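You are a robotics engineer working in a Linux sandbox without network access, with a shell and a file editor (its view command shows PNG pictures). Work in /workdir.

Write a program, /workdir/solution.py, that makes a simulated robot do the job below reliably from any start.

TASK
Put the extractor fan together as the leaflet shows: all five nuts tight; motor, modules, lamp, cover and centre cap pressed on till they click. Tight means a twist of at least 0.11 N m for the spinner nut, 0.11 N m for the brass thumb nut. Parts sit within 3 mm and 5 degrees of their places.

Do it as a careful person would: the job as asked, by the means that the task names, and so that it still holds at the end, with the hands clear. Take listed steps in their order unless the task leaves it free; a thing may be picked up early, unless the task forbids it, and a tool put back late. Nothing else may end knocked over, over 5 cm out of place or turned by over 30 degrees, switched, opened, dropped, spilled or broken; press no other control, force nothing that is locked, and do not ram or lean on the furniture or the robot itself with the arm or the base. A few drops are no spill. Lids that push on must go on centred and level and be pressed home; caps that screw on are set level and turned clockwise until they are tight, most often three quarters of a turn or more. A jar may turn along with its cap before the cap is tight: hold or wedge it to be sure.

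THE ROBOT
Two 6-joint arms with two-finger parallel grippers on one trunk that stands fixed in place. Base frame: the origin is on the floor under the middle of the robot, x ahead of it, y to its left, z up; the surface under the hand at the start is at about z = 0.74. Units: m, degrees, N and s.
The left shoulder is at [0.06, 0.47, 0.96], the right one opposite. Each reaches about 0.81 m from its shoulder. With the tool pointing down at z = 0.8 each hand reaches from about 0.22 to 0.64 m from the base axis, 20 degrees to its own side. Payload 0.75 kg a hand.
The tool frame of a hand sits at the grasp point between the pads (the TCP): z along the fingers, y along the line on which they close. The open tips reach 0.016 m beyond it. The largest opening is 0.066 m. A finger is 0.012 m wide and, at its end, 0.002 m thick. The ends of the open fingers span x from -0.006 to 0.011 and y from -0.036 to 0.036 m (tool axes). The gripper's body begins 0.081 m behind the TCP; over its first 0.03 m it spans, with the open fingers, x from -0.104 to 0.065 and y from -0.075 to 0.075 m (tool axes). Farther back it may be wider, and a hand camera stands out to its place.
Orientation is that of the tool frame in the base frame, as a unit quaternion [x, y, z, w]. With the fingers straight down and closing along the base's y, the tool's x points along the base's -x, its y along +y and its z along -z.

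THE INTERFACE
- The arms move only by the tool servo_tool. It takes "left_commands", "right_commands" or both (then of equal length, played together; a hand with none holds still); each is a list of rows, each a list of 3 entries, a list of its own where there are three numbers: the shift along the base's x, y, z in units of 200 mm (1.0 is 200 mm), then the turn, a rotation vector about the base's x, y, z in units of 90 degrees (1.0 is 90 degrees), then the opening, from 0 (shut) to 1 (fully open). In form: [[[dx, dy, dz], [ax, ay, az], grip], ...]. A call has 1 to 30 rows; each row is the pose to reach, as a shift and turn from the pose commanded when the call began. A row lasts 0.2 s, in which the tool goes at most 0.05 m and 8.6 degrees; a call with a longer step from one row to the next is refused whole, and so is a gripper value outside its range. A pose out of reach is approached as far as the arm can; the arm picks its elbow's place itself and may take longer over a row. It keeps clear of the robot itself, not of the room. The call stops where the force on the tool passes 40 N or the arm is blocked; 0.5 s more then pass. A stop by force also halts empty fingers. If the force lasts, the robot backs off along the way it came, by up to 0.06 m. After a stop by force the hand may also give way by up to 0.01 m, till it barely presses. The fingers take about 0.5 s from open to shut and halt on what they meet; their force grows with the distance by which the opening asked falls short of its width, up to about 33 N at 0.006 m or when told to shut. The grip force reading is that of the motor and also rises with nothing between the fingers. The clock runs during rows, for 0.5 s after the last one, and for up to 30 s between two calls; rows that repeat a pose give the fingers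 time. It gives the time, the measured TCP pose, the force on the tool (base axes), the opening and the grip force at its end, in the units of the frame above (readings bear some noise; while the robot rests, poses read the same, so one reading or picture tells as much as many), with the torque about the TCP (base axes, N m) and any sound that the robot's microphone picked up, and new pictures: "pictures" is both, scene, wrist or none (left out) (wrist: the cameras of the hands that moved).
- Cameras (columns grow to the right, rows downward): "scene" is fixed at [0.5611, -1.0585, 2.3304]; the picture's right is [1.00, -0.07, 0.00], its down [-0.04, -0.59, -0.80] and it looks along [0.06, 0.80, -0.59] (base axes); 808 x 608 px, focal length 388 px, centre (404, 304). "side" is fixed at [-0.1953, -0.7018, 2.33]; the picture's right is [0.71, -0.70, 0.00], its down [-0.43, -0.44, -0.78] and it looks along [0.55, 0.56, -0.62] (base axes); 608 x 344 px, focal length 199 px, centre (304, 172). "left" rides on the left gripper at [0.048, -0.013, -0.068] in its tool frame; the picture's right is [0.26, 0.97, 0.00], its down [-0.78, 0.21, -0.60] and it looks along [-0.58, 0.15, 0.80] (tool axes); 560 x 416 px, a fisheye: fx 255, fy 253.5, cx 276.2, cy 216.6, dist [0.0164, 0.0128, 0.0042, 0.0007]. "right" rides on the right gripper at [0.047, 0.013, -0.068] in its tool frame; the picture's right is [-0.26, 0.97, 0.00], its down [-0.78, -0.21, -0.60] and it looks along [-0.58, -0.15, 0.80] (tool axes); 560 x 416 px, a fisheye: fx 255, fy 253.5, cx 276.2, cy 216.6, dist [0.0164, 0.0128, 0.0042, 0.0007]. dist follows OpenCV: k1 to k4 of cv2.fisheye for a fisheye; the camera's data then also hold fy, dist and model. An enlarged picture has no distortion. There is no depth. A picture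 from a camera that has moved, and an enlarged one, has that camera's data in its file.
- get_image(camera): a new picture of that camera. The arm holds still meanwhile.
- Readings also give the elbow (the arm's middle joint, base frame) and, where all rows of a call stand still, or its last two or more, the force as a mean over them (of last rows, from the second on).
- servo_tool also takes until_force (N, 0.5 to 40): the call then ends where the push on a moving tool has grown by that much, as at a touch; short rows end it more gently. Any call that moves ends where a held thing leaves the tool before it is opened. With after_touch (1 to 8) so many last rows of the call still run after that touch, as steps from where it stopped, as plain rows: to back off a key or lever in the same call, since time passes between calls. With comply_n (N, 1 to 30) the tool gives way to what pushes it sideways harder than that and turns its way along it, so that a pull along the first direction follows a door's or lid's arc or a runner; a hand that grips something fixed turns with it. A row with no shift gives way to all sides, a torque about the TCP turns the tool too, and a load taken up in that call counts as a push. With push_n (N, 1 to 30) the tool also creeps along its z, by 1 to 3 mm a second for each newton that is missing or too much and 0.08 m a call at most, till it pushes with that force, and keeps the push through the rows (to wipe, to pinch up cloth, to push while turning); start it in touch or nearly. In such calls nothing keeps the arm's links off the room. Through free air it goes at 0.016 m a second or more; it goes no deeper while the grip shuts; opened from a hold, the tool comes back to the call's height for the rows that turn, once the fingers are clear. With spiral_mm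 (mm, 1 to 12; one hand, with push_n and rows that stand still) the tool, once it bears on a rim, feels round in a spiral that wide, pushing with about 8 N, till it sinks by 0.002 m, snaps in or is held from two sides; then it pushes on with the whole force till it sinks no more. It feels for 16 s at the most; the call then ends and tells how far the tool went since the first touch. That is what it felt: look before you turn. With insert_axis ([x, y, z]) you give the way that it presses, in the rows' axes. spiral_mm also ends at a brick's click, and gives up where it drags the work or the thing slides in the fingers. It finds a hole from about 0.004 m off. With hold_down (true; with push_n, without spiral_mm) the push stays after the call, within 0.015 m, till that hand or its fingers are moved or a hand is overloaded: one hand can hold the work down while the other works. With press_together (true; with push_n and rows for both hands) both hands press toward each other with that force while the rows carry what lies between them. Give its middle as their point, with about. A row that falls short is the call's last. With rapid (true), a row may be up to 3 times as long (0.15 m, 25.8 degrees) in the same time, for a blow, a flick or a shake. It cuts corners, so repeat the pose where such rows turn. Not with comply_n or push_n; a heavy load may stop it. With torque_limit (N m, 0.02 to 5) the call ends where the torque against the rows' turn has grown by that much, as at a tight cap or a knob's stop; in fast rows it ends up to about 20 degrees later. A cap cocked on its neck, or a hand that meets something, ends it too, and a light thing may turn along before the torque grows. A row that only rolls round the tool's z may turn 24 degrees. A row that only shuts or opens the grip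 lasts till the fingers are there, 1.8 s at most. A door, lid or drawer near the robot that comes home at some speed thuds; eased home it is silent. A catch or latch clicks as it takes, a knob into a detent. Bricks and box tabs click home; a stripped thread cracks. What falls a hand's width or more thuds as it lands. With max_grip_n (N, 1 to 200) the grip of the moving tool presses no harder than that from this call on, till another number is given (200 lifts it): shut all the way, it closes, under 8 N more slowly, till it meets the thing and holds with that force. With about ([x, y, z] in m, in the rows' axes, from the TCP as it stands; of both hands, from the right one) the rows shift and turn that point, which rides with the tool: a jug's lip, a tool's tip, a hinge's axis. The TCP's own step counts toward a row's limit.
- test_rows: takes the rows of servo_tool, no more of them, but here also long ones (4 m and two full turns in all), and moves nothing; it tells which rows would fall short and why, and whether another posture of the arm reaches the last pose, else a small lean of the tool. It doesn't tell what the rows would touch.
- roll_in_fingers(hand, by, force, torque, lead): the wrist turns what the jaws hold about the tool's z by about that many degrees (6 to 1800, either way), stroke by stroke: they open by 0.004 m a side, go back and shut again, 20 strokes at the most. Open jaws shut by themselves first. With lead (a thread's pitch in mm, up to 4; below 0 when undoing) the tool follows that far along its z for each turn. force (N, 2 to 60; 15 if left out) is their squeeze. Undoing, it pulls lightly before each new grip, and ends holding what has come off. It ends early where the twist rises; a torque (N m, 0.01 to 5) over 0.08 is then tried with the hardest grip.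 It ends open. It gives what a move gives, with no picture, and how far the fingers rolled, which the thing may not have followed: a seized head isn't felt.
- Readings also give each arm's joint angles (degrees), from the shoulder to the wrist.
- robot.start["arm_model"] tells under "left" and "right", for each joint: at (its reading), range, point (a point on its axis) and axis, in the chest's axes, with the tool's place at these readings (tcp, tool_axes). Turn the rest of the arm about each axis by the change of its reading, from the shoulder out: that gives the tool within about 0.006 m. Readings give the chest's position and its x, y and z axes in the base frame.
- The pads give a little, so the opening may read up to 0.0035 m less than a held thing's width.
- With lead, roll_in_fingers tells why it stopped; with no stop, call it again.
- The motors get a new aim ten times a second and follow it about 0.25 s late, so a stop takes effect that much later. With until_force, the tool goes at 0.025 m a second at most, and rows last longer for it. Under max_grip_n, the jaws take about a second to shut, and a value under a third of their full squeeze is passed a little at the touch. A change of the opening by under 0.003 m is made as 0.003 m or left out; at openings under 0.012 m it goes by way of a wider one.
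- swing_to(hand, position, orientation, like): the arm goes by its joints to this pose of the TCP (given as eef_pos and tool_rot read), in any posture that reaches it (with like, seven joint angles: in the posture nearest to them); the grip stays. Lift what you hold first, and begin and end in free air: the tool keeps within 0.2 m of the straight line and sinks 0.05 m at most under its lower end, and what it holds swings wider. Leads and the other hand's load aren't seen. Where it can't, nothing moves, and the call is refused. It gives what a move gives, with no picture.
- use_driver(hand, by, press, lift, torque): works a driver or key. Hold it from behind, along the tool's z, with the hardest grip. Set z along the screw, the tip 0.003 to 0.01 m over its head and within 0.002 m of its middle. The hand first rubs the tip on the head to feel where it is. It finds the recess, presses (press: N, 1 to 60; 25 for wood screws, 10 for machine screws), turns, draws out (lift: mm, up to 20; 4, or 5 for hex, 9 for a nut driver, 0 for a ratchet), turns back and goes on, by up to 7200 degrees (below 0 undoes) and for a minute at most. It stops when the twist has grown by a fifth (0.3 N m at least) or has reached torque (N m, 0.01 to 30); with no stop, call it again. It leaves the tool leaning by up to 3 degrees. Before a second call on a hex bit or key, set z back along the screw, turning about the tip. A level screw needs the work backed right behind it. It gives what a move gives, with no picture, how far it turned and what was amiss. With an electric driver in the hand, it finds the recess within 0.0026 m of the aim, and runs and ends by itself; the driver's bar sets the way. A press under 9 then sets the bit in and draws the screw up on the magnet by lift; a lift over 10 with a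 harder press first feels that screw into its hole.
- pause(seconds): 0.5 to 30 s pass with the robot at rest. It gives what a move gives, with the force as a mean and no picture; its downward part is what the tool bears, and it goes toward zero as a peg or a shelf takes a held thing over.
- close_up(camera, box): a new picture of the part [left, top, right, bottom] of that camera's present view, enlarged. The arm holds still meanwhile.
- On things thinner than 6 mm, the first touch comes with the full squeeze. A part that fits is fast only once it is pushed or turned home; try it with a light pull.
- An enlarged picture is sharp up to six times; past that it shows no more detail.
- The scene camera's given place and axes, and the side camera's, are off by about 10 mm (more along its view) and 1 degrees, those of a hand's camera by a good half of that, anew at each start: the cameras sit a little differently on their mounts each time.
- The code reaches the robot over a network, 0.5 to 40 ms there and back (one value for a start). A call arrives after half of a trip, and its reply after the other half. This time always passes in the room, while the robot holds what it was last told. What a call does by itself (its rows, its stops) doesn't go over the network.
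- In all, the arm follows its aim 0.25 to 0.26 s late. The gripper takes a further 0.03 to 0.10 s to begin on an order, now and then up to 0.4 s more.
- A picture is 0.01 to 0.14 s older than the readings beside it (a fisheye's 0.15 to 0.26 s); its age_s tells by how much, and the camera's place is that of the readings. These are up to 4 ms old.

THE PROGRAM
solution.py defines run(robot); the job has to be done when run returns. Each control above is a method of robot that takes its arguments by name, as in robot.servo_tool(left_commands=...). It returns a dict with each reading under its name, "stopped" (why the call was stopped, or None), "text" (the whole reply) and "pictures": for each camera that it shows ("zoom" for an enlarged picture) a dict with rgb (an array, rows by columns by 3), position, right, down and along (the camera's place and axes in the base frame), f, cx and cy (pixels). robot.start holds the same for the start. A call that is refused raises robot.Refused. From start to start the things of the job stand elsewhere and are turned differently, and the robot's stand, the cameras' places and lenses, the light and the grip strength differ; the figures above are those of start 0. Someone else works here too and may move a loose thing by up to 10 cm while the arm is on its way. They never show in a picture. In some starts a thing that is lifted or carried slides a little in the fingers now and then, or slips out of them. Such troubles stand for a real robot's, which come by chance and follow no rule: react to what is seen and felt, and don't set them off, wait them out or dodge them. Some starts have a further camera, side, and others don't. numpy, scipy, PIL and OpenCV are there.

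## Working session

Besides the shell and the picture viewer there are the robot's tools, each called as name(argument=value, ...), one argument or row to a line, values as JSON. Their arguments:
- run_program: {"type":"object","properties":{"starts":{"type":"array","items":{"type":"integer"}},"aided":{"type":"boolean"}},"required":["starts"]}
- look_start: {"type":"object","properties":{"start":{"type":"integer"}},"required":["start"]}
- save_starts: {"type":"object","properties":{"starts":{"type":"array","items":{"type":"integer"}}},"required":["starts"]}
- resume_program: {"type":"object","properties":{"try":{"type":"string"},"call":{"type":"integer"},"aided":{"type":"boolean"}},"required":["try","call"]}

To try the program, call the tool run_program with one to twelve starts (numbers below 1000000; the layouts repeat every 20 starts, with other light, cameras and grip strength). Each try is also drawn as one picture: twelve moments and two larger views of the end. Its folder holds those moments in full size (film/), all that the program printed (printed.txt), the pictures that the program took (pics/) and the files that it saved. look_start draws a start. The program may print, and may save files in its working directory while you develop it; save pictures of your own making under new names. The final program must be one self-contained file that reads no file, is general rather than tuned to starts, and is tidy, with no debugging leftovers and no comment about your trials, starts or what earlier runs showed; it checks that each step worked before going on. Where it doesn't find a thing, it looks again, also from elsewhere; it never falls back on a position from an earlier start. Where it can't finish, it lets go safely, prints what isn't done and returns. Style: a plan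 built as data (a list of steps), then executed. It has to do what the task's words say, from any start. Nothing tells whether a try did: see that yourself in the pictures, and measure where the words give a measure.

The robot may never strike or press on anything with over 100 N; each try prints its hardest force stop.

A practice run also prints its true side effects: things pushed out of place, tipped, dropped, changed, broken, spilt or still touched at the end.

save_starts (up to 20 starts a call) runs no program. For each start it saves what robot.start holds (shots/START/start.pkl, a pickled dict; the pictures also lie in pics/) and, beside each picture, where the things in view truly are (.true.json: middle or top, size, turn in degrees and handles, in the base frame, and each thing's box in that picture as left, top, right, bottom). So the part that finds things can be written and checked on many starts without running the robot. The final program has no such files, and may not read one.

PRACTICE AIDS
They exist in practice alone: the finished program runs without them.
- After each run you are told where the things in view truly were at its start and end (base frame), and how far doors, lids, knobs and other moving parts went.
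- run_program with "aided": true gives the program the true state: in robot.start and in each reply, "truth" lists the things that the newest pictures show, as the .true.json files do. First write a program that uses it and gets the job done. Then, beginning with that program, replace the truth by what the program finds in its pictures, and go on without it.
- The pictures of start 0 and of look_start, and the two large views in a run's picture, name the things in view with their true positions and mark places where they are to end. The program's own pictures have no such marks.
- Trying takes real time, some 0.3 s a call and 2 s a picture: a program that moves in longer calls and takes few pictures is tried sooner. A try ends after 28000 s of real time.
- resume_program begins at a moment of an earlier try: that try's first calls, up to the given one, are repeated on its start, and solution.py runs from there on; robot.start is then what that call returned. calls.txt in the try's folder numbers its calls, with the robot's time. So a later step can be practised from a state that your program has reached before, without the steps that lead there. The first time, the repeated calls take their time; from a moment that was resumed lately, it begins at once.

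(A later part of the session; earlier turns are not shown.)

```bash
cd /workdir; cat src/s1_geometry.py src/s2_parts.py src/s5b_find.py src/s7_hands.py
```

```text
"""Puts the extractor fan together.

The hand cameras are calibrated on the fingers and on the housing. Every thing is found by
matching an edge model of it, is measured again in the fingers and against its place before it
goes in, and is checked there afterwards. Lengths are in mm, angles in radians, and a pose is a
4 x 4 matrix in the base frame unless said otherwise.
"""
from copy import copy
from dataclasses import dataclass
from functools import lru_cache
from itertools import permutations

import cv2
import numpy as np
from scipy.optimize import lsq_linear
from scipy.spatial.transform import Rotation

DEG = np.pi / 180
TABLE = 740.0
BOARD_THICKNESS = 9.0
DECK_FRONT, DECK_TOP = 178.0, 830.0


class Trouble(Exception):
    """An action did not work out; it may be tried again."""


# ---------------------------------------------------------------------------------- geometry

def move(x=0.0, y=0.0, z=0.0):
    """Translation; arrays give a stack of poses."""
    offset = np.stack(np.broadcast_arrays(x, y, z), -1)
    pose = np.tile(np.eye(4), offset.shape[:-1] + (1, 1))
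    pose[..., :3, 3] = offset
    return pose


def turn(axis, angle):
    """Rotation about "x", "y" or "z"; an array gives a stack of poses."""
    i, j = {"x": (1, 2), "y": (2, 0), "z": (0, 1)}[axis]
    pose = np.tile(np.eye(4), np.shape(angle) + (1, 1))
    pose[..., i, i] = pose[..., j, j] = np.cos(angle)
    pose[..., j, i] = np.sin(angle)
    pose[..., i, j] = -np.sin(angle)
    return pose


def from_vector(vector):
    """Pose from a shift and a rotation vector."""
    vector = np.asarray(vector, float)
    pose = move(*np.moveaxis(vector[..., :3], -1, 0))
    pose[..., :3, :3] = Rotation.from_rotvec(vector[..., 3:]).as_matrix()
    return pose


def to_vector(pose):
    return np.concatenate([pose[..., :3, 3], Rotation.from_matrix(pose[..., :3, :3]).as_rotvec()], -1)


inverse = np.linalg.inv


def apply(pose, points):
    return points @ np.swapaxes(pose[..., :3, :3], -1, -2) + pose[..., None, :3, 3]


def unit(vector):
    vector = np.asarray(vector, float)
    return vector / np.maximum(np.linalg.norm(vector, axis=-1, keepdims=True), 1e-12)


def length(vector):
    return np.linalg.norm(vector, axis=-1)


def lean(pose):
    """Angle between a pose's z axis and the vertical."""
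    return np.arccos(np.clip(pose[..., 2, 2], -1, 1))


def heading(pose):
    return np.arctan2(pose[..., 1, 0] - pose[..., 0, 1], pose[..., 0, 0] + pose[..., 1, 1])


def levelled(pose):
    return move(*pose[:3, 3]) @ turn("z", heading(pose))


def on_table(pose):
    return move(pose[0, 3], pose[1, 3], TABLE) @ turn("z", heading(pose))


def wrapped(angle, period=2 * np.pi):
    return (angle + period / 2) % period - period / 2


def around(count, period=2 * np.pi):
    return np.arange(count) * period / count


def compass(count):
    """Level unit vectors all around."""
    return np.c_[np.cos(around(count)), np.sin(around(count)), np.zeros(count)]


def spread(low, high, step):
    """Evenly spaced values from low to high, both included, no farther apart than step."""
    return np.linspace(low, high, int(np.ceil(abs(high - low) / step)) + 1)


def lattice(*axes):
    return np.stack(np.meshgrid(*axes, indexing="ij"), -1).reshape(-1, len(axes))


def products(first, second):
    """Every pose of one stack times every pose of another."""
    return (first.reshape(-1, 1, 4, 4) @ second.reshape(1, -1, 4, 4)).reshape(-1, 4, 4)


DOWN = turn("y", np.pi)


# A paint is a list of boxes in (log red/green, log blue/green, log brightness), less those of the grey mats.
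BLUE = (((-1.0, 0.05, -3), (-0.18, 0.5, 2)),)
GREEN = (((-1.2, -0.9, -3), (-0.15, -0.15, 2)),)
RED = (((0.7, -0.45, -3), (3.0, 0.3, 2)),)
ORANGE = (((0.24, -1.5, -3), (0.9, -0.42, 2)),)
BRASS = (((0.04, -1.5, -3), (0.42, -0.39, 2)),)
SHINING_BRASS = BRASS + (((-0.02, -0.4, 0.42), (0.16, 0.02, 2)),)
BLACK = (((-0.1, -0.2, -3), (0.22, 0.1, -0.28)),)
WHITE = (((-0.01, -0.13, 0.17), (0.13, 0.04, 2)),)
GREY = WHITE + (((0.025, -0.1, -0.8), (0.11, 0.04, 2)),)

UPRIGHT, LYING, UPSIDE_DOWN = 0.0, np.pi / 2, np.pi


@dataclass(eq=False)
class Kind:
    """One sort of part. Its frame has z up and the origin under its middle when it is the right way up."""
    name: str
    shape: Shape
    symmetry: int       # how many headings look alike; 0 for a round part
    widths: tuple       # across x and across y, where the fingers may hold it
    tips: float         # height of the fingertips on it
    waist: float        # height of the middle of the sides that the fingers may hold
    rests: tuple        # the leans at which it can come to rest
    coats: tuple        # paint, between which heights, and the share of it that has to show
    mark: tuple = None  # a ring that only one end has: radius, height, and how far off the radius may be

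    def __post_init__(self):
        skin = self.shape.skin
        self.height = skin[:, 2].max()
        self.radius = length(skin[:, :2]).max()
        self.core = np.ptp(skin[:, :2], axis=0).min() / 2
        self.hull = skin[np.unique(np.round(skin / max(3, self.radius / 8)), axis=0, return_index=True)[1]]
        self.spins = turn("z", around(self.symmetry or 24))
        self.patches = [skin[(skin[:, 2] >= low) & (skin[:, 2] <= high)] for _, low, high, _ in self.coats]
        self.patches = [points[::len(points) // 300 + 1] for points in self.patches]

    def middle(self, pose):
        return (pose @ move(z=self.waist))[..., :3, 3]

    def flipped(self, pose):
        return pose @ move(z=2 * self.waist) @ turn("x", np.pi)


ANY_WAY = (UPRIGHT, LYING, UPSIDE_DOWN)
BRASS_COATS = ((BRASS, -1, 15, 0.1), (SHINING_BRASS, -1, 15, 0.75))
MOTOR = Kind("motor", turned_shape([(20, 1.5), (20, 16), (20, 24), (20, 28.5), (18.5, 30), (6, 30), (6, 31), (3, 31),
                                    (3, 62), (2, 63)]),
             0, (40, 40), 15, 16, (UPRIGHT, LYING), ((GREY + ORANGE, 1, 31, 0.7),))
IMPELLER = Kind("impeller", impeller_shape(), 5, (34, 34), 14.5, 12, (UPRIGHT,), ((BLUE, -1, 25, 0.7),))
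SPINNER = Kind("spinner nut", spinner_shape(), 0, (24, 24), 3.5, 6, ANY_WAY, ((BLACK, -1, 19, 0.6),), (4, 0, 1.5))
LAMP = Kind("lamp", turned_shape([(7, 0.3), (7, 12), (7, 22), (5, 24)]),
            0, (14, 14), 11, 12, (UPRIGHT, LYING), ((RED, 13, 25, 0.7), (BLACK, -1, 10, 0.3)))
SENSOR = Kind("humidity sensor", module_shape(21.8), 4, (22, 22), 13, 14, ANY_WAY,
              ((ORANGE, -1, 26, 0.75), (WHITE, 29, 30, 0.4)), (5, 29.6, 0.9))
TIMER = Kind("timer", module_shape(33.8), 2, (22, 34), 13, 14, ANY_WAY,
             ((GREEN, -1, 26, 0.75), (WHITE, 29, 30, 0.4)), (5, 29.6, 0.9))
COVER = Kind("terminal cover", cover_shape(), 2, (42, None), 20, 18, (UPRIGHT,), ((GREY, -1, 36, 0.7),))
GRILLE = Kind("grille", grille_shape(), 4, (42, 42), 9, 12, (UPRIGHT,), ((WHITE, 2, 24, 0.35),))
NUT = Kind("thumb nut", turned_shape([(9.45, 0), (10, 0.55), (10, 11.45), (9.45, 12)], 2.95, [(2.95, 12), (4, 0)]),
           0, (20, 20), 4, 6, ANY_WAY, BRASS_COATS, (4, 0, 0.45))
CAP = Kind("centre cap", turned_shape([(15.7, 0), (15.7, 5.4), (21, 5.6), (21, 12), (19, 14)]),
           0, (42, 42), 7, 9, ANY_WAY, BRASS_COATS)


# ------------------------------------------------------------------------------ finding parts

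def resting_poses(kind, point, terrain):
    """The ways in which a part may rest with its middle over a point or lean on a step there, in groups."""
    rim = compass(24)
    under, near, far = (terrain.height(point + rim * radius) for radius in (1, 7, min(kind.radius, 45) + 5))
    spins = turn("z", np.arange(0, 360 / kind.symmetry, np.clip(600 / kind.radius, 6, 12)) * DEG if kind.symmetry else [0])
    faces = turn("z", [0, np.pi / 2] if kind.symmetry == 2 else [0])
    attitudes = {UPRIGHT: spins, LYING: products(turn("z", around(24)), turn("x", LYING) @ faces),
                 UPSIDE_DOWN: turn("x", np.pi) @ spins}
    levels = [np.median(under)] + [level for level in (near.min(), near.max()) if abs(level - np.median(under)) > 5]
    groups = [(attitudes[rest], level) for rest in kind.rests for level in levels]
    if 5 < np.ptp(far) < 15:
        x, y, _ = (far - far.mean()) @ rim
        uphill = turn("z", np.arctan2(y, x))
        leans = np.array([0.4, 0.75]) * min(np.arctan2(12, kind.radius), 45 * DEG)
        groups.append((products(uphill @ turn("y", -leans) @ inverse(uphill), spins), far.min()))
    groups = [(poses @ move(z=-kind.waist), level) for poses, level in groups]
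    return [move(point[0], point[1], level - apply(poses, kind.hull)[..., 2].min(1)) @ poses for poses, level in groups]


def tidied(kind, pose):
    """A measured pose with a slight lean taken out and, for a round part, with its x axis level."""
    axis = pose[:3, 2]
    rest = min(kind.rests, key=lambda rest: abs(lean(pose) - rest))
    tidy = from_vector(np.r_[0, 0, 0, unit([-axis[1], axis[0], 0]) * (rest - lean(pose))])
    if abs(lean(pose) - rest) < min(6 * DEG, 1.5 / kind.radius):
        pose = move(*kind.middle(pose)) @ tidy @ move(*-kind.middle(pose)) @ pose
    if not kind.symmetry:
        across = pose[2, :2] if length(pose[2, :2]) > 1e-3 else pose[1, :2]
        pose = pose @ turn("z", np.arctan2(-across[0], across[1]))
    return pose


def mark_evidence(view, kind, pose):
    """From 1 where the ring on a part's end shows, to -1 where it should but does not; 0 where one cannot tell."""
    radius, z, tolerance = kind.mark
    centre = pose @ move(z=z)
    facing = unit((inverse(centre) @ view.pose)[:3, 3])[2] * np.sign(z - kind.waist)
    rings = [apply(centre, compass(32) * (radius + share * tolerance)) for share in (-1, 1, 3)]
    shown = view.shows(rings[1])
    if facing < 0.3 or tolerance * view.scale(centre[:3, 3]) < 1.2 or shown.mean() < 0.6:
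        return 0.0
    across, beside = np.median(length(np.diff([view.sample(view.lab, ring[shown]) for ring in rings], axis=0)), axis=1)
    return np.clip((across - 1.3 * beside - 3) / 2.5, -1, 1) * min(1, (facing - 0.3) / 0.2)


def rate(view, kind, match, whole=True):
    """Weighs a match's score by the part's paint and mark, by what is out of sight and by how likely its lean is."""
    eye = (inverse(match.pose) @ view.pose)[:3, 3]
    score = match.score * (1.0 if lean(match.pose) < 50 * DEG else 0.93)
    if kind.mark:
        score *= 1 + 0.3 * mark_evidence(view, kind, match.pose)
    for index, (points, (paint, _, _, needed)) in enumerate(zip(kind.patches, kind.coats)):
        facing = points[~kind.shape.hides(points, eye)]
        facing = apply(match.pose, facing * [0.9, 0.9, 1])
        shown = facing[view.shows(facing)]
        if index == 0 and whole:
            score *= np.sqrt(len(shown) / max(len(facing), 1))
        if len(shown) > 0.1 * len(points):
            score *= 0.2 + 0.8 * min(1, view.painted(paint, shown).mean() / needed)
    return Match(match.pose, score, match.information)


def examine(view, kind, groups, radius, expected=None):
    """The best match of a part within radius of the poses; each group of them gets its chance.

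    With an expected pose the best match is shaken and turned over, and the end that was up is taken as the likelier.
    """
    def fitted(pose, reach):
        return rate(view, kind, fit([view], kind.shape, pose, reach, (pose, [25, 25, 2, 0.06, 0.06, 1], move(*kind.middle(pose)))))

    def worth(match):
        return match.score * (1.12 if expected is not None and match.pose[:3, 2] @ expected[:3, 2] > 0 else 1)

    step = np.clip(kind.radius / 8, 1.3, 3.0)
    found = []
    for poses in groups:
        found += sweep(view, kind.shape, poses, disc(radius, step), step, 3, 70, 2 if len(poses) < 3 else 1, screened=True)
    found += [kind.flipped(pose) for pose in found if abs(lean(pose) - LYING) < 0.1]
    best = max((fitted(pose, 1.5 * step) for pose in found), key=worth)
    if expected is not None:
        best = max([best] + [fitted(move(*offset) @ best.pose, step) for offset in np.r_[np.eye(3), -np.eye(3)] * step], key=worth)
        if UPSIDE_DOWN in kind.rests:
            best = max(best, fitted(kind.flipped(best.pose), 1.0), key=worth)
    return best


def spot(view, kinds, terrain, zone):
    """Candidates for the kinds of parts in a zone (x and y range), from patches of their paint: (kind, match) pairs."""
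    cell = 2.5
    xs, ys = (np.arange(low, high, cell) for low, high in zone)
    points = lattice(xs, ys, [0.0])
    points[:, 2] = terrain.height(points)
    shown = view.shows(points + [0, 0, 10]) & (length(points - view.pose[:3, 3]) < 480)
    candidates = []
    for kind in kinds:
        patch = np.zeros(len(points), np.float32)
        patch[shown] = view.painted(kind.coats[0][0], points[shown] + [0, 0, min(0.7 * kind.height, 28)])
        size = min(kind.radius, 50) / cell
        narrow, wide = (cv2.GaussianBlur(patch.reshape(len(xs), len(ys)), (0, 0), share * size) for share in (0.55, 1.3))
        blobs = (narrow - 0.7 * wide).ravel()
        for _ in range(5 if kind is NUT else 3):
            if blobs.max() < 0.25 * kind.coats[0][3]:
                break
            point = points[blobs.argmax()]
            blobs[length(points - point) < 1.5 * kind.radius] = 0
            candidates.append((kind, examine(view, kind, resting_poses(kind, point, terrain), 8 + 0.35 * kind.radius)))
    return candidates


# ------------------------------------------------------------------------------------- grasps

PAD = move(z=FINGERTIP - 3)
STANDOFF = 38.0
GAP_TO_TAKE, GAP_TO_LET_GO = 14.0, 9.0


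@dataclass
class Grasps:
    """Ways to hold a kind of part: tool poses in its frame, with what tells them apart."""
    poses: np.ndarray
    widths: np.ndarray
    pitches: np.ndarray     # of the tool, off the part's axis
    lifts: np.ndarray       # how much less deep than usual the part sits between the fingers


@lru_cache(maxsize=None)
def grasps_of(kind):
    """Holds on the sides at several pitches and, for a part that may lie, holds on its two ends."""
    if kind in (SENSOR, TIMER, COVER):
        sides = [(90 * DEG + k * np.pi / 2, kind.widths[k % 2]) for k in range(4) if kind.widths[k % 2]]
    else:
        sides = [(angle, kind.widths[0]) for angle in around(20)]
    pitches = [10, 20, 28] + [36, 44, 52, 70, 90, 110] * (LYING in kind.rests) + [128, 136, 144, 170] * (UPSIDE_DOWN in kind.rests)
    rows = lattice(np.arange(len(sides)), np.r_[0, pitches, np.negative(pitches)] * DEG, [0, 2], [0])
    if LYING in kind.rests and kind.height < 40:
        rows = np.r_[rows, lattice(np.arange(len(sides)), [LYING], [0], [-90 * DEG, 90 * DEG])]
    side, pitch, lift, roll = rows.T
    azimuth, width = np.array(sides)[side.astype(int)].T
    height = np.where(np.abs(pitch) < 30 * DEG, kind.tips + 3, np.where(roll, kind.height / 2, kind.waist))
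    pad = inverse(PAD @ move(np.where(pitch == 0, 0, 2.5), 0, lift))
    poses = move(z=height) @ turn("z", azimuth) @ turn("y", pitch) @ turn("z", roll) @ DOWN @ pad
    return Grasps(poses, np.where(roll, kind.height, width), pitch, lift)


def hand_costs(arm, poses, openings, terrain, least=0.3):
    """How awkward it is to put the open hand at each pose; infinite where it cannot go or would touch something."""
    costs = np.where(lean(DOWN @ poses) < 58 * DEG, strain(arm.solve(poses)), np.inf)
    for way_in in (poses @ move(z=-STANDOFF), move(z=60) @ poses):
        costs += 0.3 * strain(arm.solve(way_in))
    openings = np.minimum(np.broadcast_to(openings, costs.shape), WIDEST)
    for opening in np.unique(openings):
        some = np.flatnonzero(np.isfinite(costs) & (openings == opening))
        for batch in np.array_split(some, len(some) // 400 + 1):
            fingers, body = hand_points(round(opening))
            tight, loose = terrain.gap(poses[batch], fingers), terrain.gap(poses[batch], body, True)
            costs[batch] += np.where((tight < least) | (loose < 3), np.inf, np.clip(1 - loose / 20, 0, 1))
            costs[batch] += np.clip(-terrain.gap(poses[batch], fingers, True) / 10, 0, 0.6)
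    return costs


def reach_costs(arm, points):
    """How awkward it is to work at points with the fingers straight down."""
    offset = points - arm.shoulder[:3, 3]
    poses = move(*np.moveaxis(points, -1, 0)) @ turn("z", np.arctan2(offset[..., 1], offset[..., 0])) @ DOWN @ inverse(PAD)
    far = 0.3 * np.square(np.clip(length(offset[..., :2]) / 100 - 4.8, 0, None))
    return strain(arm.solve(poses)) + 0.3 * strain(arm.solve(move(z=65) @ poses)) + far


# ------------------------------------------------------------------------------ fine movement

def miss(arm, goal, tip):
    """Shift and turn, in the base's axes, that a point of the hand lacks from where a tool pose would put it."""
    now, wanted = arm.tool() @ tip, goal @ tip
    return np.r_[wanted[:3, 3] - now[:3, 3], to_vector(wanted @ inverse(now))[3:]]


def glide(arm, goal, step=12.0):
    """Moves the hand along a straight line."""
    arm.follow(arm.straight(arm.tool(), goal, step), rest=1)


def settle(arm, goal, tip, sideways, above):
    """Lowers a point of the hand to within the given distances beside and above its place; tells if that worked."""
    for _ in range(9):
        error = miss(arm, goal, tip)
        if length(error[:2]) < sideways and error[2] > -above:
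            return True
        if error[2] > 0.5:
            return False
        error[2] = min(0.55 * (error[2] + 0.4 * above), -0.3)
        arm.nudge(error, tip)
    return False


def descend(arm, goal, tip, force, step):
    """Lowers a point of the hand along the vertical through its place, until the force is met or it is 4 mm past it."""
    for _ in range(25):
        error = miss(arm, goal, tip)
        if arm.push() > force or error[2] > 4:
            return
        drift = error[:2] * np.clip(1 - 0.5 / max(length(error[:2]), 1e-3), 0, 1)
        arm.nudge(np.r_[0.6 * drift, -np.clip(-error[2] / 2, 2.0, step), 0.4 * error[3:]], tip)


def grab(arm, goal, width):
    """Goes from a short way off to a tool pose and shuts the fingers on something of that width."""
    arm.grip = min(width + GAP_TO_TAKE, WIDEST)
    waypoints = [arm.tool(), goal @ move(z=-26), goal @ move(z=-7)]
    arm.follow(np.concatenate([arm.straight(start, end, 10.0) for start, end in zip(waypoints, waypoints[1:])]), rest=1)
    settle(arm, goal, PAD, 1.2, 1.2)
    arm.set_grip(0, rest=3)
    if not grips(arm, width):
        let_go(arm, width)
        raise Trouble(f"the {arm.name} hand missed its hold")


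def grips(arm, width):
    return -4.5 < arm.width() - width < 2.5


def let_go(arm, width):
    """Opens the fingers a little with the hand at rest, and draws them back."""
    arm.load = None
    opening = max(width, arm.width()) + GAP_TO_LET_GO
    if arm.push() > 15:
        arm.rest_at(arm.joints(), arm.grip)
    arm.rest_at(arm.joints(), opening)
    glide(arm, arm.tool() @ move(z=-45))
```

```bash
cd /workdir; cat src/s8_fitter.py | head -290
```

```text
# ------------------------------------------------------------------------------------ fitting

@dataclass
class Thread:
    pitch: float
    span: float         # how far above its seat the nut takes the thread
    torque: float       # N m


@dataclass(eq=False)
class Fitting:
    """How one part goes on the housing."""
    kind: Kind
    seat: np.ndarray    # in the housing's frame
    entry: float        # how far above its seat the part first meets what takes it
    clicks: bool = False
    thread: Thread = None
    hover: float = 22.0

    def inside(self):
        """The height above the seat below which the part has surely found its way in."""
        return self.thread.span + 1.6 if self.thread else self.entry - 2.8

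    def steepest_grasp(self):
        return (21 if self.clicks or self.kind is GRILLE else 1 if self.thread else 11) * DEG


@dataclass
class Hold:
    """A planned grasp, and the pose in which the part is to be put down again if it cannot go on from there."""
    arm: Arm
    tool: np.ndarray
    width: float
    relay: np.ndarray = None


HARDEST_PRESS = 34.0
RELAY_COST, NO_HANDOVER = 1.2, 7.0
STROKE = 160 * DEG


def off_plate(housings, points):
    """For each pose of the housing, how far each point lies outside its base plate."""
    return length(np.clip(np.abs(apply(inverse(housings), points)[..., :2]) - [108, 80], 0, None))


class Fitter(Bench):
    """Moves the housing and the parts."""

    def __init__(self, robot, fittings):
        super().__init__(robot, [fitting.kind for fitting in fittings])
        self.to_do = list(fittings)
        for arm in self.arms:
            arm.reset_aim()

    def _free_spots(self, terrain, radius):
        """Points on the table and on the mats with level room around them."""
        spots = lattice(np.arange(self.front() + radius - 10, 560, 20), np.arange(-560, 561, 20), [0.0])
        spots[:, 2] = terrain.height(spots)
        return spots[terrain.level_spots(spots, radius)]

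    def _handover_costs(self, housings):
        """For each pose of the housing, the cost of passing a part to the other hand by way of the table."""
        spots = self._free_spots(self.terrain(HOUSING), 38)
        costs = RELAY_COST + sum(reach_costs(arm, spots) for arm in self.arms)
        spots, costs = spots[np.isfinite(costs)], costs[np.isfinite(costs)]
        return np.where(off_plate(housings, spots) > 55, costs, NO_HANDOVER).min(1, initial=NO_HANDOVER)

    def _work_costs(self, housings, fittings):
        """For each pose of the housing, the cost of the fittings; also the part that is best for the first of them."""
        handover, total, chosen = self._handover_costs(housings), 0.0, {}
        for kind in {fitting.kind for fitting in fittings}:
            seats = np.array([fitting.seat for fitting in fittings if fitting.kind is kind])
            points = (housings @ (seats @ move(z=kind.tips + 3))[:, None])[..., :3, 3]
            reach = {arm: reach_costs(arm, points) for arm in self.arms}
            crowding = np.square(np.clip(apply(inverse(self.leaflet[1]), points)[..., 0] + 220, 0, None) / 50)
            table = {}
            for part in self.parts:
                if part.kind is kind and not part.done:
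                    own = self.holder(part) or part.pose is not None and self.nearest_arm(part.pose[:3, 3])
                    costs = np.min([reach[arm] + handover * (own not in (arm, False)) for arm in self.arms], axis=0)
                    table[part] = np.minimum(costs, 20) + crowding * (self.leaflet[0] is LEAFLET)
            orders = list(permutations(table, len(seats)))
            costs = np.array([sum(table[part][index] for index, part in enumerate(order)) for order in orders])
            total, chosen[kind] = total + costs.min(0), orders[costs[:, 0].argmin()][0]
        return total, chosen[fittings[0].kind]

    def bring_housing(self, count=None):
        """Slides the housing to where the arms reach the seats of the next fittings well."""
        for _ in range(5):
            others = self.terrain(HOUSING)
            poses, distances, way_to = self._slides(others)
            costs = self._work_costs(poses, self.to_do[:count])[0] + distances / 500 + 0.5 * (distances > 0)
            costs += 0.2 * self._work_costs(poses, self.to_do)[0] if count else 0
            for part in self.loose():
                costs += 0.6 * np.clip(1 - (off_plate(poses, part.pose[None, :3, 3])[:, 0] - part.kind.core) / 35, 0, 1)
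            drag = self._plan_drag(way_to(costs.argmin()), others) if distances[costs.argmin()] else None
            if drag is None:
                return
            self._drag(*drag)

    def _room_for_housing(self, poses, terrain, margin):
        plate = lattice(spread(-108 - margin, 108 + margin, 9), spread(-80 - margin, 80 + margin, 9), [0])
        rim = plate[(np.abs(plate[:, :2]) > [108 + margin - 1, 80 + margin - 1]).any(1)]
        free = (terrain.gap(poses, rim) > -2) & (apply(poses, rim)[..., 0].min(1) > self.front() + margin - 15)
        return free & (off_plate(poses, np.reshape([part.pose[:3, 3] for part in self.loose()], (-1, 3))) > 0).all(1)

    def _slides(self, terrain):
        """The poses that the housing can be slid to, how far off they are, and a function that gives the way to one."""
        here = on_table(self.housing)
        axes = [np.union1d(np.arange(0, low - now, -15), np.arange(0, high - now, 15)) for now, low, high in
                ((here[0, 3], min(280, here[0, 3] - 1), 520), (here[1, 3], -330, 330))] + [around(36)]
        nodes = lattice(*axes)
        poses = move(nodes[:, 0], nodes[:, 1]) @ here @ turn("z", nodes[:, 2])
        grid = np.arange(len(nodes)).reshape([len(axis) for axis in axes])
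        beside = np.array([np.roll(grid, step, (0, 1, 2)).ravel() for step in lattice(*[[-1, 0, 1]] * 3) if step.any()])
        changes = nodes[beside] - nodes
        roomy, free = (self._room_for_housing(poses, terrain, margin) for margin in (12, 1))
        steps = np.hypot(length(changes[..., :2]), 110 * wrapped(changes[..., 2]))
        steps *= np.where(free & (length(changes[..., :2]) < 25), np.where(roomy, 1, 6), np.inf)
        distances = np.where(length(nodes) == 0, 0, np.inf)
        for _ in range(45):
            distances = np.minimum(distances, (distances[beside] + steps).min(0))
        reached = np.flatnonzero(np.isfinite(distances))

        def way_to(index):
            way = [reached[index]]
            while distances[way[-1]] > 0:
                way.append(beside[(distances[beside[:, way[-1]]] + steps[:, way[-1]]).argmin(), way[-1]])
            x, y, angle = nodes[way[::-1]].T
            way = np.pad(np.repeat(np.c_[x, y, np.unwrap(angle)], 2, axis=0), ((3, 3), (0, 0)), "edge")
            x, y, angle = np.mean([way[k:len(way) - 4 + k] for k in range(5)], axis=0).T
            return move(x, y) @ here @ turn("z", angle)

        return poses[reached], distances[reached], way_to

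    def _holds_on_housing(self, arm, terrain):
        """Tool poses in the housing's frame, widths and costs, for holds on the duct's wall or on the cover."""
        cover = next((part for part in self.parts if part.kind is COVER and part.seat is not None), None)
        if cover:
            poses, width = cover.seat @ grasps_of(COVER).poses, COVER.widths[0]
        else:
            angle, side, pitch = lattice(around(18), [-90 * DEG, 90 * DEG], np.arange(-30, 31, 10) * DEG).T
            poses = move(DUCT_X, 0, 50) @ turn("z", angle) @ move(51.65) @ turn("z", side) @ turn("y", pitch) @ DOWN @ inverse(PAD)
            width = 3.5
        costs = hand_costs(arm, self.housing @ poses, width + GAP_TO_TAKE + 4, terrain)
        costs += lean(DOWN @ poses) + length(poses[:, :2, 3]) / 100
        return poses[np.isfinite(costs)], width, costs[np.isfinite(costs)]

    def _plan_drag(self, way, terrain):
        """The hold by which the housing can best be slid along a way, or along the most of it; None if there is none."""
        options = []
        for arm in self.arms:
            poses, width, costs = self._holds_on_housing(arm, self.terrain())
            for pose, cost in zip(poses, costs):
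                tools = way @ pose
                joints = arm.solve(tools)
                steps = strain(joints) + 0.3 * strain(arm.solve(tools @ move(z=-50)))
                steps[1:][np.abs(np.diff(joints, axis=0)).max(1) > 20 * DEG] = np.inf
                steps[terrain.room(tools, 20, wide=True) < 8] = np.inf
                rest = np.arange(len(way))[::-1]
                totals = cost + np.maximum.accumulate(steps) + 3 * (rest > 0) + 0.3 * rest
                if totals.argmin() > 3 and np.isfinite(totals.min()):
                    options.append((totals.min(), (arm, pose, width, way[:totals.argmin() + 1])))
        return min(options, key=lambda option: option[0])[1] if options else None

    def _drag(self, arm, hold, width, way):
        self.use(arm).grip = WIDEST
        travel(arm, self.housing @ hold @ move(z=-STANDOFF - 20), self.terrain())
        view = self.look(arm, (self.housing @ hold)[:3, 3], 110, without=HOUSING)
        if self._measure_housing(view, None) and length(self.housing[:3, 3] - way[0, :3, 3]) < 15:
            grab(arm, self.housing @ hold, width)
            try:
                arm.follow(arm.solve(move(z=2) @ way[1:] @ hold))
            finally:
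                self.housing = on_table(arm.tool() @ inverse(hold))
                let_go(arm, width + 6)
        arm.grip = WIDEST
        self.find_housing(arm)

    def _seat_costs(self, arm, fitting, holds, widths, terrain):
        """The costs of the hand at a fitting's seat, for each heading of the part and each hold, with those seats."""
        seats = fitting.seat @ (MOTOR if fitting.kind is IMPELLER else fitting.kind).spins
        costs = hand_costs(arm, products(self.housing @ seats, holds), np.tile(widths + GAP_TO_LET_GO, len(seats)), terrain, -1.0)
        return costs.reshape(len(seats), -1), seats

    def _plan_hold(self, part, fitting, relays):
        """The best grasp with which a part can go on, or else one with which it can be put down in a better way."""
        grasps, terrain = grasps_of(part.kind), self.terrain(part)
        tools = part.pose @ grasps.poses
        picks, options = {}, []
        for arm in self.arms:
            picks[arm] = hand_costs(arm, tools, grasps.widths + GAP_TO_TAKE, terrain) + 0.2 * grasps.lifts
            picks[arm] += 0.5 * effort(arm, tools) + np.square(lean(DOWN @ tools))
            for mishap in part.mishaps:
                picks[arm] += 2 * np.exp(-np.square(length(to_vector(inverse(mishap) @ tools) / ([40] * 3 + [0.6] * 3))))
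            direct = np.flatnonzero((np.abs(grasps.pitches) < fitting.steepest_grasp()) & np.isfinite(picks[arm]))
            direct = direct[np.argsort((picks[arm] + 1.5 * np.abs(grasps.pitches))[direct])[:60]]
            if len(direct):
                costs = self._seat_costs(arm, fitting, grasps.poses[direct], grasps.widths[direct], terrain)[0].min(0)
                costs += (picks[arm] + 1.5 * np.abs(grasps.pitches))[direct]
                options.append((costs.min(), Hold(arm, tools[direct[costs.argmin()]], grasps.widths[direct[costs.argmin()]])))
        detour = RELAY_COST + 2 + 4 * relays
        families = np.c_[grasps.pitches, grasps.lifts, grasps.widths]
        for rest in part.kind.rests:
            if min((cost for cost, _ in options), default=np.inf) < (np.inf if rest else detour):
                break
            for arm in self.arms:
                for family in np.unique(families[np.isfinite(picks[arm])], axis=0):
                    index = np.where((families == family).all(1), picks[arm], np.inf).argmin()
                    cost, relay = self._plan_relay(arm, fitting, grasps.poses[index], grasps.widths[index], rest, terrain)
                    options.append((cost + picks[arm][index] + detour, Hold(arm, tools[index], grasps.widths[index], relay)))
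        cost, hold = min(options, key=lambda option: option[0], default=(np.inf, None))
        if np.isinf(cost):
            raise Trouble(f"no hand can take the {part.kind.name}")
        return hold

    def _plan_relay(self, arm, fitting, hold, width, rest, terrain):
        """The cost and pose of the best way to put a held part down at a lean, so that it can be taken better from there.

        An upright part is to be taken from above by a hand that reaches its seat, any other one at a slant that turns it.
        """
        kind = fitting.kind
        below = np.arctan2(hold[1, 2], hold[0, 2])
        attitude = turn("y", rest) @ turn("z", (wrapped(below, np.pi / 2) if kind.symmetry else 0) - below)
        attitude = move(z=-apply(attitude, kind.hull)[:, 2].min()) @ attitude
        if lean(DOWN @ attitude @ hold) > 55 * DEG:
            return np.inf, None
        spots = self._free_spots(terrain, kind.radius + (24 if kind.radius < 40 else 8))
        middle = kind.middle(attitude)
        frames = products(move(*spots.T), turn("z", around(12)))
        poses = frames @ move(-middle[0], -middle[1]) @ attitude
        onward = frames @ move(z=middle[2] + 2) @ turn("y", 45 * DEG if rest else 0) @ turn("z", [[0], [np.pi]]) @ DOWN @ inverse(PAD)
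        seat = (self.housing @ fitting.seat @ move(z=kind.tips + 3))[:3, 3]
        best = (np.inf, None)
        for taker in [arm] if rest else self.arms:
            costs = strain(taker.solve(onward)).min(0) + 0.3 * effort(arm, poses @ hold) + np.square(lean(DOWN @ attitude @ hold))
            costs += np.repeat(reach_costs(taker, spots) + length(spots - seat) / 500, 12)
            costs += 0 if rest else min(reach_costs(taker, seat), 9)
            order = np.argsort(costs)[:min(np.isfinite(costs).sum(), 400)]
            costs = costs[order] + hand_costs(arm, poses[order] @ hold, width + GAP_TO_LET_GO, terrain)
            costs += np.min([hand_costs(taker, tools[order], kind.widths[0] + GAP_TO_TAKE, terrain) for tools in onward], axis=0)
            if len(order) and costs.min() < best[0]:
                best = (costs.min(), poses[order[costs.argmin()]])
        return best

    def _take(self, part, fitting):
        """Gets a part into a hand that can put it on, by way of the table if it must be turned or passed across."""
        looks, relays, end_known = 0, 0, False
        for _ in range(18):
            if part.lost:
                self.find_parts()
                looks, end_known = 0, False
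                if part.lost:
                    raise Trouble(f"the {part.kind.name} was not found")
            if part.kind.mark and abs(lean(part.pose) - LYING) < 35 * DEG and not end_known:
                self.view_end(part)
                end_known = True
                continue
            hold = self._plan_hold(part, fitting, relays)
            arm = self.use(hold.arm)
            away = inverse(hold.tool @ move(z=-STANDOFF)) @ arm.tool()
            try:
                if not looks or length(away[:3, 3]) > 14 or length(to_vector(away)[3:]) > (12 if looks < 3 else 25) * DEG:
                    arm.grip, looks = WIDEST, looks + 1
                    travel(arm, hold.tool @ move(z=-STANDOFF), self.terrain())
                    self.measure_loose(arm, part)
                    continue
                grab(arm, hold.tool, hold.width)
            except Trouble:
                part.mishaps += (hold.tool,)
                raise
            x, _, z = (inverse(arm.tool()) @ hold.tool @ PAD)[:3, 3] - PAD[:3, 3]
            arm.load = (part, move(x, 0, z) @ inverse(hold.tool) @ part.pose)
            if hold.relay is None:
                return arm
            self._put_down(arm, hold.relay)
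            looks, relays, end_known = 0, relays + 1, True
        raise Trouble(f"the {part.kind.name} could not be taken")

    def _carry(self, arm, goal):
        """Takes the held part to a tool pose."""
        width = arm.width()
        travel(arm, goal, self.terrain())
        if arm.width() < width - 4:
            raise Trouble(f"the {arm.load[0].kind.name} slipped out")

    def _put_down(self, arm, pose):
        part, held = arm.load
        goal = pose @ inverse(held)
```

```bash
cd /workdir; cat src/s8_fitter.py | tail -n +291; cat src/s9_plan.py
```

```text
        self._carry(arm, move(z=16) @ goal)
        glide(arm, move(z=5) @ goal, 5.0)
        descend(arm, goal, PAD, arm.touch_force() - 1, 2.0)
        part.pose = move(*(arm.tool() @ held - pose)[:2, 3]) @ pose
        let_go(arm, arm.width() + 2)

    def _put_aside(self, arm, fitting):
        """Puts the held part down on a free spot."""
        part, held = arm.load
        for rest in part.kind.rests:
            _, pose = self._plan_relay(arm, fitting, inverse(held), arm.width(), rest, self.terrain())
            if pose is not None:
                return self._put_down(arm, pose)
        raise Trouble(f"there is no room to put the {part.kind.name} down")

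    def _offer(self, arm, fitting):
        """Brings the held part over its seat and measures both there. Returns the seat, turned as the part will go in."""
        for _ in range(4):
            hold = inverse(arm.load[1])
            costs, seats = self._seat_costs(arm, fitting, hold[None], np.array([arm.width()]), self.terrain())
            tools = move(z=fitting.entry + fitting.hover) @ self.housing @ seats @ hold
            costs = costs[:, 0] + effort(arm, tools)
            if fitting.thread:
                costs += 3 * (arm.solve(tools)[:, 5] + STROKE)
            if np.isinf(costs.min()):
                self._put_aside(arm, fitting)
                raise Trouble(f"the {arm.name} hand cannot put the {fitting.kind.name} on as it holds it")
            seat = seats[costs.argmin()]
            self._carry(arm, tools[costs.argmin()])
            if not self.measure_held(arm):
                self.find_housing(arm)
            elif length((inverse(self.housing @ seat) @ arm.tool() @ arm.load[1])[:2, 3]) < 9:
                break
        else:
            raise Trouble("the housing was not seen under the part")
        held = arm.load[1]
        if fitting.thread and (length(fitting.kind.middle(held)[:2]) > 2.6 or lean(DOWN @ held) > 7 * DEG
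                               or not 0.5 < held[2, 3] - FINGERTIP < 8):
            self._put_aside(arm, fitting)
            raise Trouble(f"the {fitting.kind.name} was not straight in the fingers")
        if fitting.thread:
            arm.load = (arm.load[0], move(*fitting.kind.middle(held)) @ DOWN @ turn("z", heading(DOWN @ held))
                        @ move(z=-fitting.kind.waist))
        if fitting.kind.symmetry in (0, IMPELLER.symmetry):
            seat = seat @ turn("z", heading(inverse(self.housing @ seat) @ arm.tool() @ arm.load[1]))
        return seat

    def _height(self, arm, seat):
        """How far the held part is above its seat."""
        return (inverse(self.housing @ seat) @ arm.tool() @ arm.load[1])[2, 3]

    def _insert(self, arm, fitting, seat):
        """Lowers the held part into what takes it, feeling for the way in if it stops at the entry."""
        held = arm.load[1]
        goal = self.housing @ seat @ inverse(held)
        glide(arm, move(z=fitting.entry + 11) @ goal, 5.0)
        force = arm.touch_force()
        settle(arm, move(z=fitting.entry + 0.5) @ goal, held, 0.7, 2.5)
        descend(arm, move(z=fitting.entry - 8) @ goal if fitting.entry > 12 else goal, held, force, 2.0)
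        if self._height(arm, seat) > fitting.inside():
            arm.feel_round(8, 3)
        if fitting.entry > 12 and self._height(arm, seat) < fitting.inside():
            descend(arm, goal, held, force, 7.0)

    def _press(self, arm):
        """Presses harder and harder until there is a click; tells whether there was."""
        clicks = self.link.clicks
        for _ in range(16):
            if self.link.clicks > clicks or arm.push() > HARDEST_PRESS:
                break
            arm.bear_down(3.0)
        return self.link.clicks > clicks

    def _press_with_tips(self, arm, part):
        """Presses a part that sits in its place with the fingertips; tells whether it clicked."""
        kind = part.kind
        arm.grip = float(np.clip(kind.widths[0] - 8, 6, 24))
        top = kind.shape.skin[length(kind.shape.skin[:, :2]) > arm.grip / 2, 2].max()
        tip = move(3, 0, FINGERTIP)
        poses = self.housing @ part.seat @ move(z=top) @ turn("z", around(4 if kind.symmetry else 12)) @ DOWN @ inverse(tip)
        costs = effort(arm, poses)
        if np.isinf(costs.min()):
            raise Trouble(f"the {arm.name} hand cannot press the {kind.name}")
        goal, clicks = poses[costs.argmin()], self.link.clicks
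        travel(arm, move(z=30) @ goal, self.terrain())
        glide(arm, move(z=12) @ goal, 5.0)
        descend(arm, goal, tip, arm.touch_force(), 3.0)
        self._press(arm)
        glide(arm, move(z=50) @ arm.tool())
        return self.link.clicks > clicks

    def _screw(self, arm, fitting, part, height):
        """Turns the gripped nut down from a height, stroke by stroke and then tight, and lets it go.

        The hand bears down in each stroke, which keeps the housing from turning along.
        """
        thread, width, squeezed = fitting.thread, fitting.kind.widths[0], arm.width()
        seated = self.housing @ fitting.seat @ move(z=fitting.kind.tips + 3) @ DOWN @ inverse(PAD)

        def regrip(height, push):
            joints = np.r_[arm.solve(move(z=height) @ seated)[:5], arm.aim[5]]
            arm.rest_at(joints, arm.grip)
            arm.load, part.seat = None, fitting.seat
            arm.set_grip(squeezed + GAP_TO_LET_GO, rest=0)
            if abs((arm.tool() - seated)[2, 3] - height) > 2.5:
                arm.follow([joints], rest=1)
                arm.rest_at(joints, arm.grip)
            arm.roll(-STROKE)
            arm.set_grip(squeezed - 6, rest=1)
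            if not grips(arm, width):
                raise Trouble(f"the {fitting.kind.name} was not there to be gripped again")
            arm.bear_down(push, rest=0)

        arm.rest_at(arm.joints(), arm.grip)
        arm.bear_down(10, rest=0)
        for stroke in range(1, int(height / thread.pitch) + 7):
            snug = arm.roll(STROKE, torque=0.08)
            if arm.load and self._height(arm, fitting.seat) > fitting.inside():
                if snug or stroke > 2:
                    raise Trouble(f"the {fitting.kind.name} did not take the thread")
                arm.roll(-STROKE)
                continue
            regrip(0.5 if snug else max(height - thread.pitch * stroke * STROKE / np.pi, 0.5), 16 if snug else 10)
            if snug and arm.roll(-STROKE + 140 * DEG, 5 * DEG, thread.torque):
                let_go(arm, width + 2)
                return
        raise Trouble(f"the {fitting.kind.name} did not get tight")

    def _put_on(self, arm, fitting, part):
        """Puts the held part on and lets it go; tells whether it clicked home or got tight."""
        seat, clicks = self._offer(arm, fitting), self.link.clicks
        self._insert(arm, fitting, seat)
        if fitting.thread:
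            if self._height(arm, seat) < 1.5:
                self._put_aside(arm, fitting)
                part.pose = part.kind.flipped(part.pose)
                raise Trouble(f"the {fitting.kind.name} slid over the thread, so it is the wrong way up")
            self.housing = move(*0.7 * (arm.tool() @ arm.load[1] - self.housing @ seat)[:2, 3]) @ self.housing
            self._screw(arm, fitting, part, fitting.thread.span)
            return True
        clicked = fitting.clicks and (self.link.clicks > clicks or self._press(arm))
        if not clicked and self._height(arm, seat) > (fitting.inside() if fitting.clicks else 3.5):
            raise Trouble(f"the {fitting.kind.name} did not go in")
        part.seat = seat
        let_go(arm, fitting.kind.widths[0] if fitting.kind is not TIMER else 0)
        return clicked

    def _see_seated(self, fitting, part, arm):
        """How high a part that was let go at its seat sits above it; None if it is not there or askew."""
        for bearing in (None, 30, -30):
            if bearing is not None:
                arm = self.use(min(self.arms, key=lambda arm: min(reach_costs(arm, (self.housing @ part.seat)[:3, 3]), 99)))
                arm.grip = WIDEST
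                self.find_housing(arm)
                go_to_view(arm, self.terrain(), part.kind.middle(self.housing @ part.seat), 140 + part.kind.radius, bearing, 22)
            elif arm is None:
                continue
            pose = self.measure_seated(arm, part, fitting.entry)
            if pose is not None and length((pose - part.seat)[:2, 3]) < 2.8 and lean(pose) < 8 * DEG:
                return arm, pose[2, 3] - part.seat[2, 3]
        return arm, None

    def fit_part(self, fitting):
        """Carries out a fitting and makes sure that it worked, trying again in whatever way is called for."""
        part = self._work_costs(self.housing[None], [other for other in self.to_do if other.kind is fitting.kind])[1]
        for attempt in range(8):
            try:
                if self._try_fitting(fitting, part, attempt):
                    self.to_do.remove(fitting)
                    part.done = True
                    return
            except Trouble as trouble:
                print(f"{fitting.kind.name}: {trouble}; trying again")
                self._recover(fitting)
        raise Trouble(f"the {fitting.kind.name} could not be fitted")

    def _try_fitting(self, fitting, part, attempt):
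        arm, fast = None, False
        if part.seat is None:
            if attempt % 3 == 2 and self.holder(part):
                self._put_aside(self.holder(part), fitting)
            if not self.holder(part) and self._work_costs(self.housing[None], [fitting])[0][0] > 4:
                self.bring_housing(1)
            arm = self.holder(part) or self._take(part, fitting)
            fast = self._put_on(arm, fitting, part)
            if fast and fitting.clicks:
                return True
        for _ in range(3):
            arm, height = self._see_seated(fitting, part, arm)
            if height is None or not (fitting.clicks or fitting.thread) and height > 2.5:
                part.pose, part.lost, part.seat = self.housing @ part.seat, True, None
                raise Trouble(f"the {fitting.kind.name} is not in its place")
            if height < 2.0 and fast or not (fitting.clicks or fitting.thread):
                return True
            if fitting.clicks:
                if self._press_with_tips(arm, part):
                    return True
            else:
                poses = self.housing @ part.seat @ move(z=max(height, 0) + part.kind.tips + 3) @ MOTOR.spins @ DOWN @ inverse(PAD)
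                goal = poses[np.abs(arm.solve(poses)[:, 5] + STROKE - 15 * DEG).argmin()]
                travel(arm, goal @ move(z=-STANDOFF), self.terrain())
                grab(arm, goal, part.kind.widths[0])
                self._screw(arm, fitting, part, max(height, 0))
            fast = True
        raise Trouble(f"the {fitting.kind.name} does not go all the way home")

    def _recover(self, fitting):
        """Gets the hands free after a trouble; a part that has left the fingers is looked for at its seat or below."""
        for arm in self.arms:
            if arm.load and arm.width() < 0.5 * min(filter(None, arm.load[0].kind.widths)):
                part, held = arm.load
                arm.load, part.pose = None, arm.tool() @ held
                if length((part.pose - self.housing @ fitting.seat)[:2, 3]) < 12:
                    part.seat = fitting.seat @ turn("z", heading(inverse(self.housing) @ part.pose))
                else:
                    part.lost = True
            if arm.tool()[2, 3] > TABLE + 170:
                continue
            try:
                if arm.load:
                    glide(arm, move(z=30) @ arm.tool())
                else:
                    let_go(arm, arm.width() + 2)
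            except Trouble as trouble:
                print(f"while getting clear: {trouble}")

    def clear_hands(self):
        """Puts down what is still held and takes both hands away."""
        for arm in self.arms:
            if arm.load:
                self._put_aside(self.use(arm), next(fitting for fitting in self.to_do if fitting.kind is arm.load[0].kind))
        for arm in self.arms:
            park(arm, self.high_terrain())


# --------------------------------------------------------------------------------------- plan

FITTINGS = [
    ("press the motor in", Fitting(MOTOR, move(DUCT_X, 0, 6), 13.7, clicks=True)),
    ("put the impeller on", Fitting(IMPELLER, move(DUCT_X, 0, 37), 32)),
    ("tighten the spinner nut", Fitting(SPINNER, move(DUCT_X, 0, 61), 8, thread=Thread(1.0, 5.4, 0.18))),
    ("press the lamp in", Fitting(LAMP, move(SOCKET_X, -58, PLATE_TOP), 7.3, clicks=True)),
    ("press the humidity sensor in", Fitting(SENSOR, move(SOCKET_X, -8, PLATE_TOP), 7.7, clicks=True)),
    ("press the timer in", Fitting(TIMER, move(SOCKET_X, 42, PLATE_TOP), 7.7, clicks=True)),
    ("press the cover on", Fitting(COVER, move(SOCKET_X, 20, PLATE_TOP), 7.7, clicks=True, hover=38)),
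    ("put the grille on", Fitting(GRILLE, move(DUCT_X, 0, 64.5), 13)),
    *((f"tighten thumb nut {number}", Fitting(NUT, move(x, y, 69), 10, thread=Thread(0.8, 4.4, 0.2)))
      for number, (x, y) in enumerate(STUDS, 1)),
    ("press the centre cap on", Fitting(CAP, move(DUCT_X, 0, 82.6), 5.4, clicks=True)),
]

PLAN = [
    ("calibrate the left arm", Fitter.calibrate, (0,)),
    ("find the leaflet", Fitter.find_leaflet, ()),
    ("find the left board", Fitter.find_board, (0,)),
    ("calibrate the right arm", Fitter.calibrate, (1,)),
    ("find the right board", Fitter.find_board, (1,)),
    ("find the parts", Fitter.find_parts, ()),
    ("bring the housing within reach", Fitter.bring_housing, ()),
    *((name, Fitter.fit_part, (fitting,)) for name, fitting in FITTINGS),
]


def carry_out(fitter, plan):
    """Does the steps in their order, a step that fails once more, and stops at one that fails again."""
    for index, (name, action, arguments) in enumerate(plan):
        for _ in range(2):
            try:
                action(fitter, *arguments)
                print(f"done: {name}")
                break
            except Trouble as trouble:
                print(f"{name}: {trouble}")
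        else:
            print("not done: " + "; ".join(name for name, _, _ in plan[index:]))
            break
    try:
        fitter.clear_hands()
    except Trouble as trouble:
        print(f"the hands are not clear: {trouble}")


def run(robot):
    carry_out(Fitter(robot, [fitting for _, fitting in FITTINGS]), PLAN)
```

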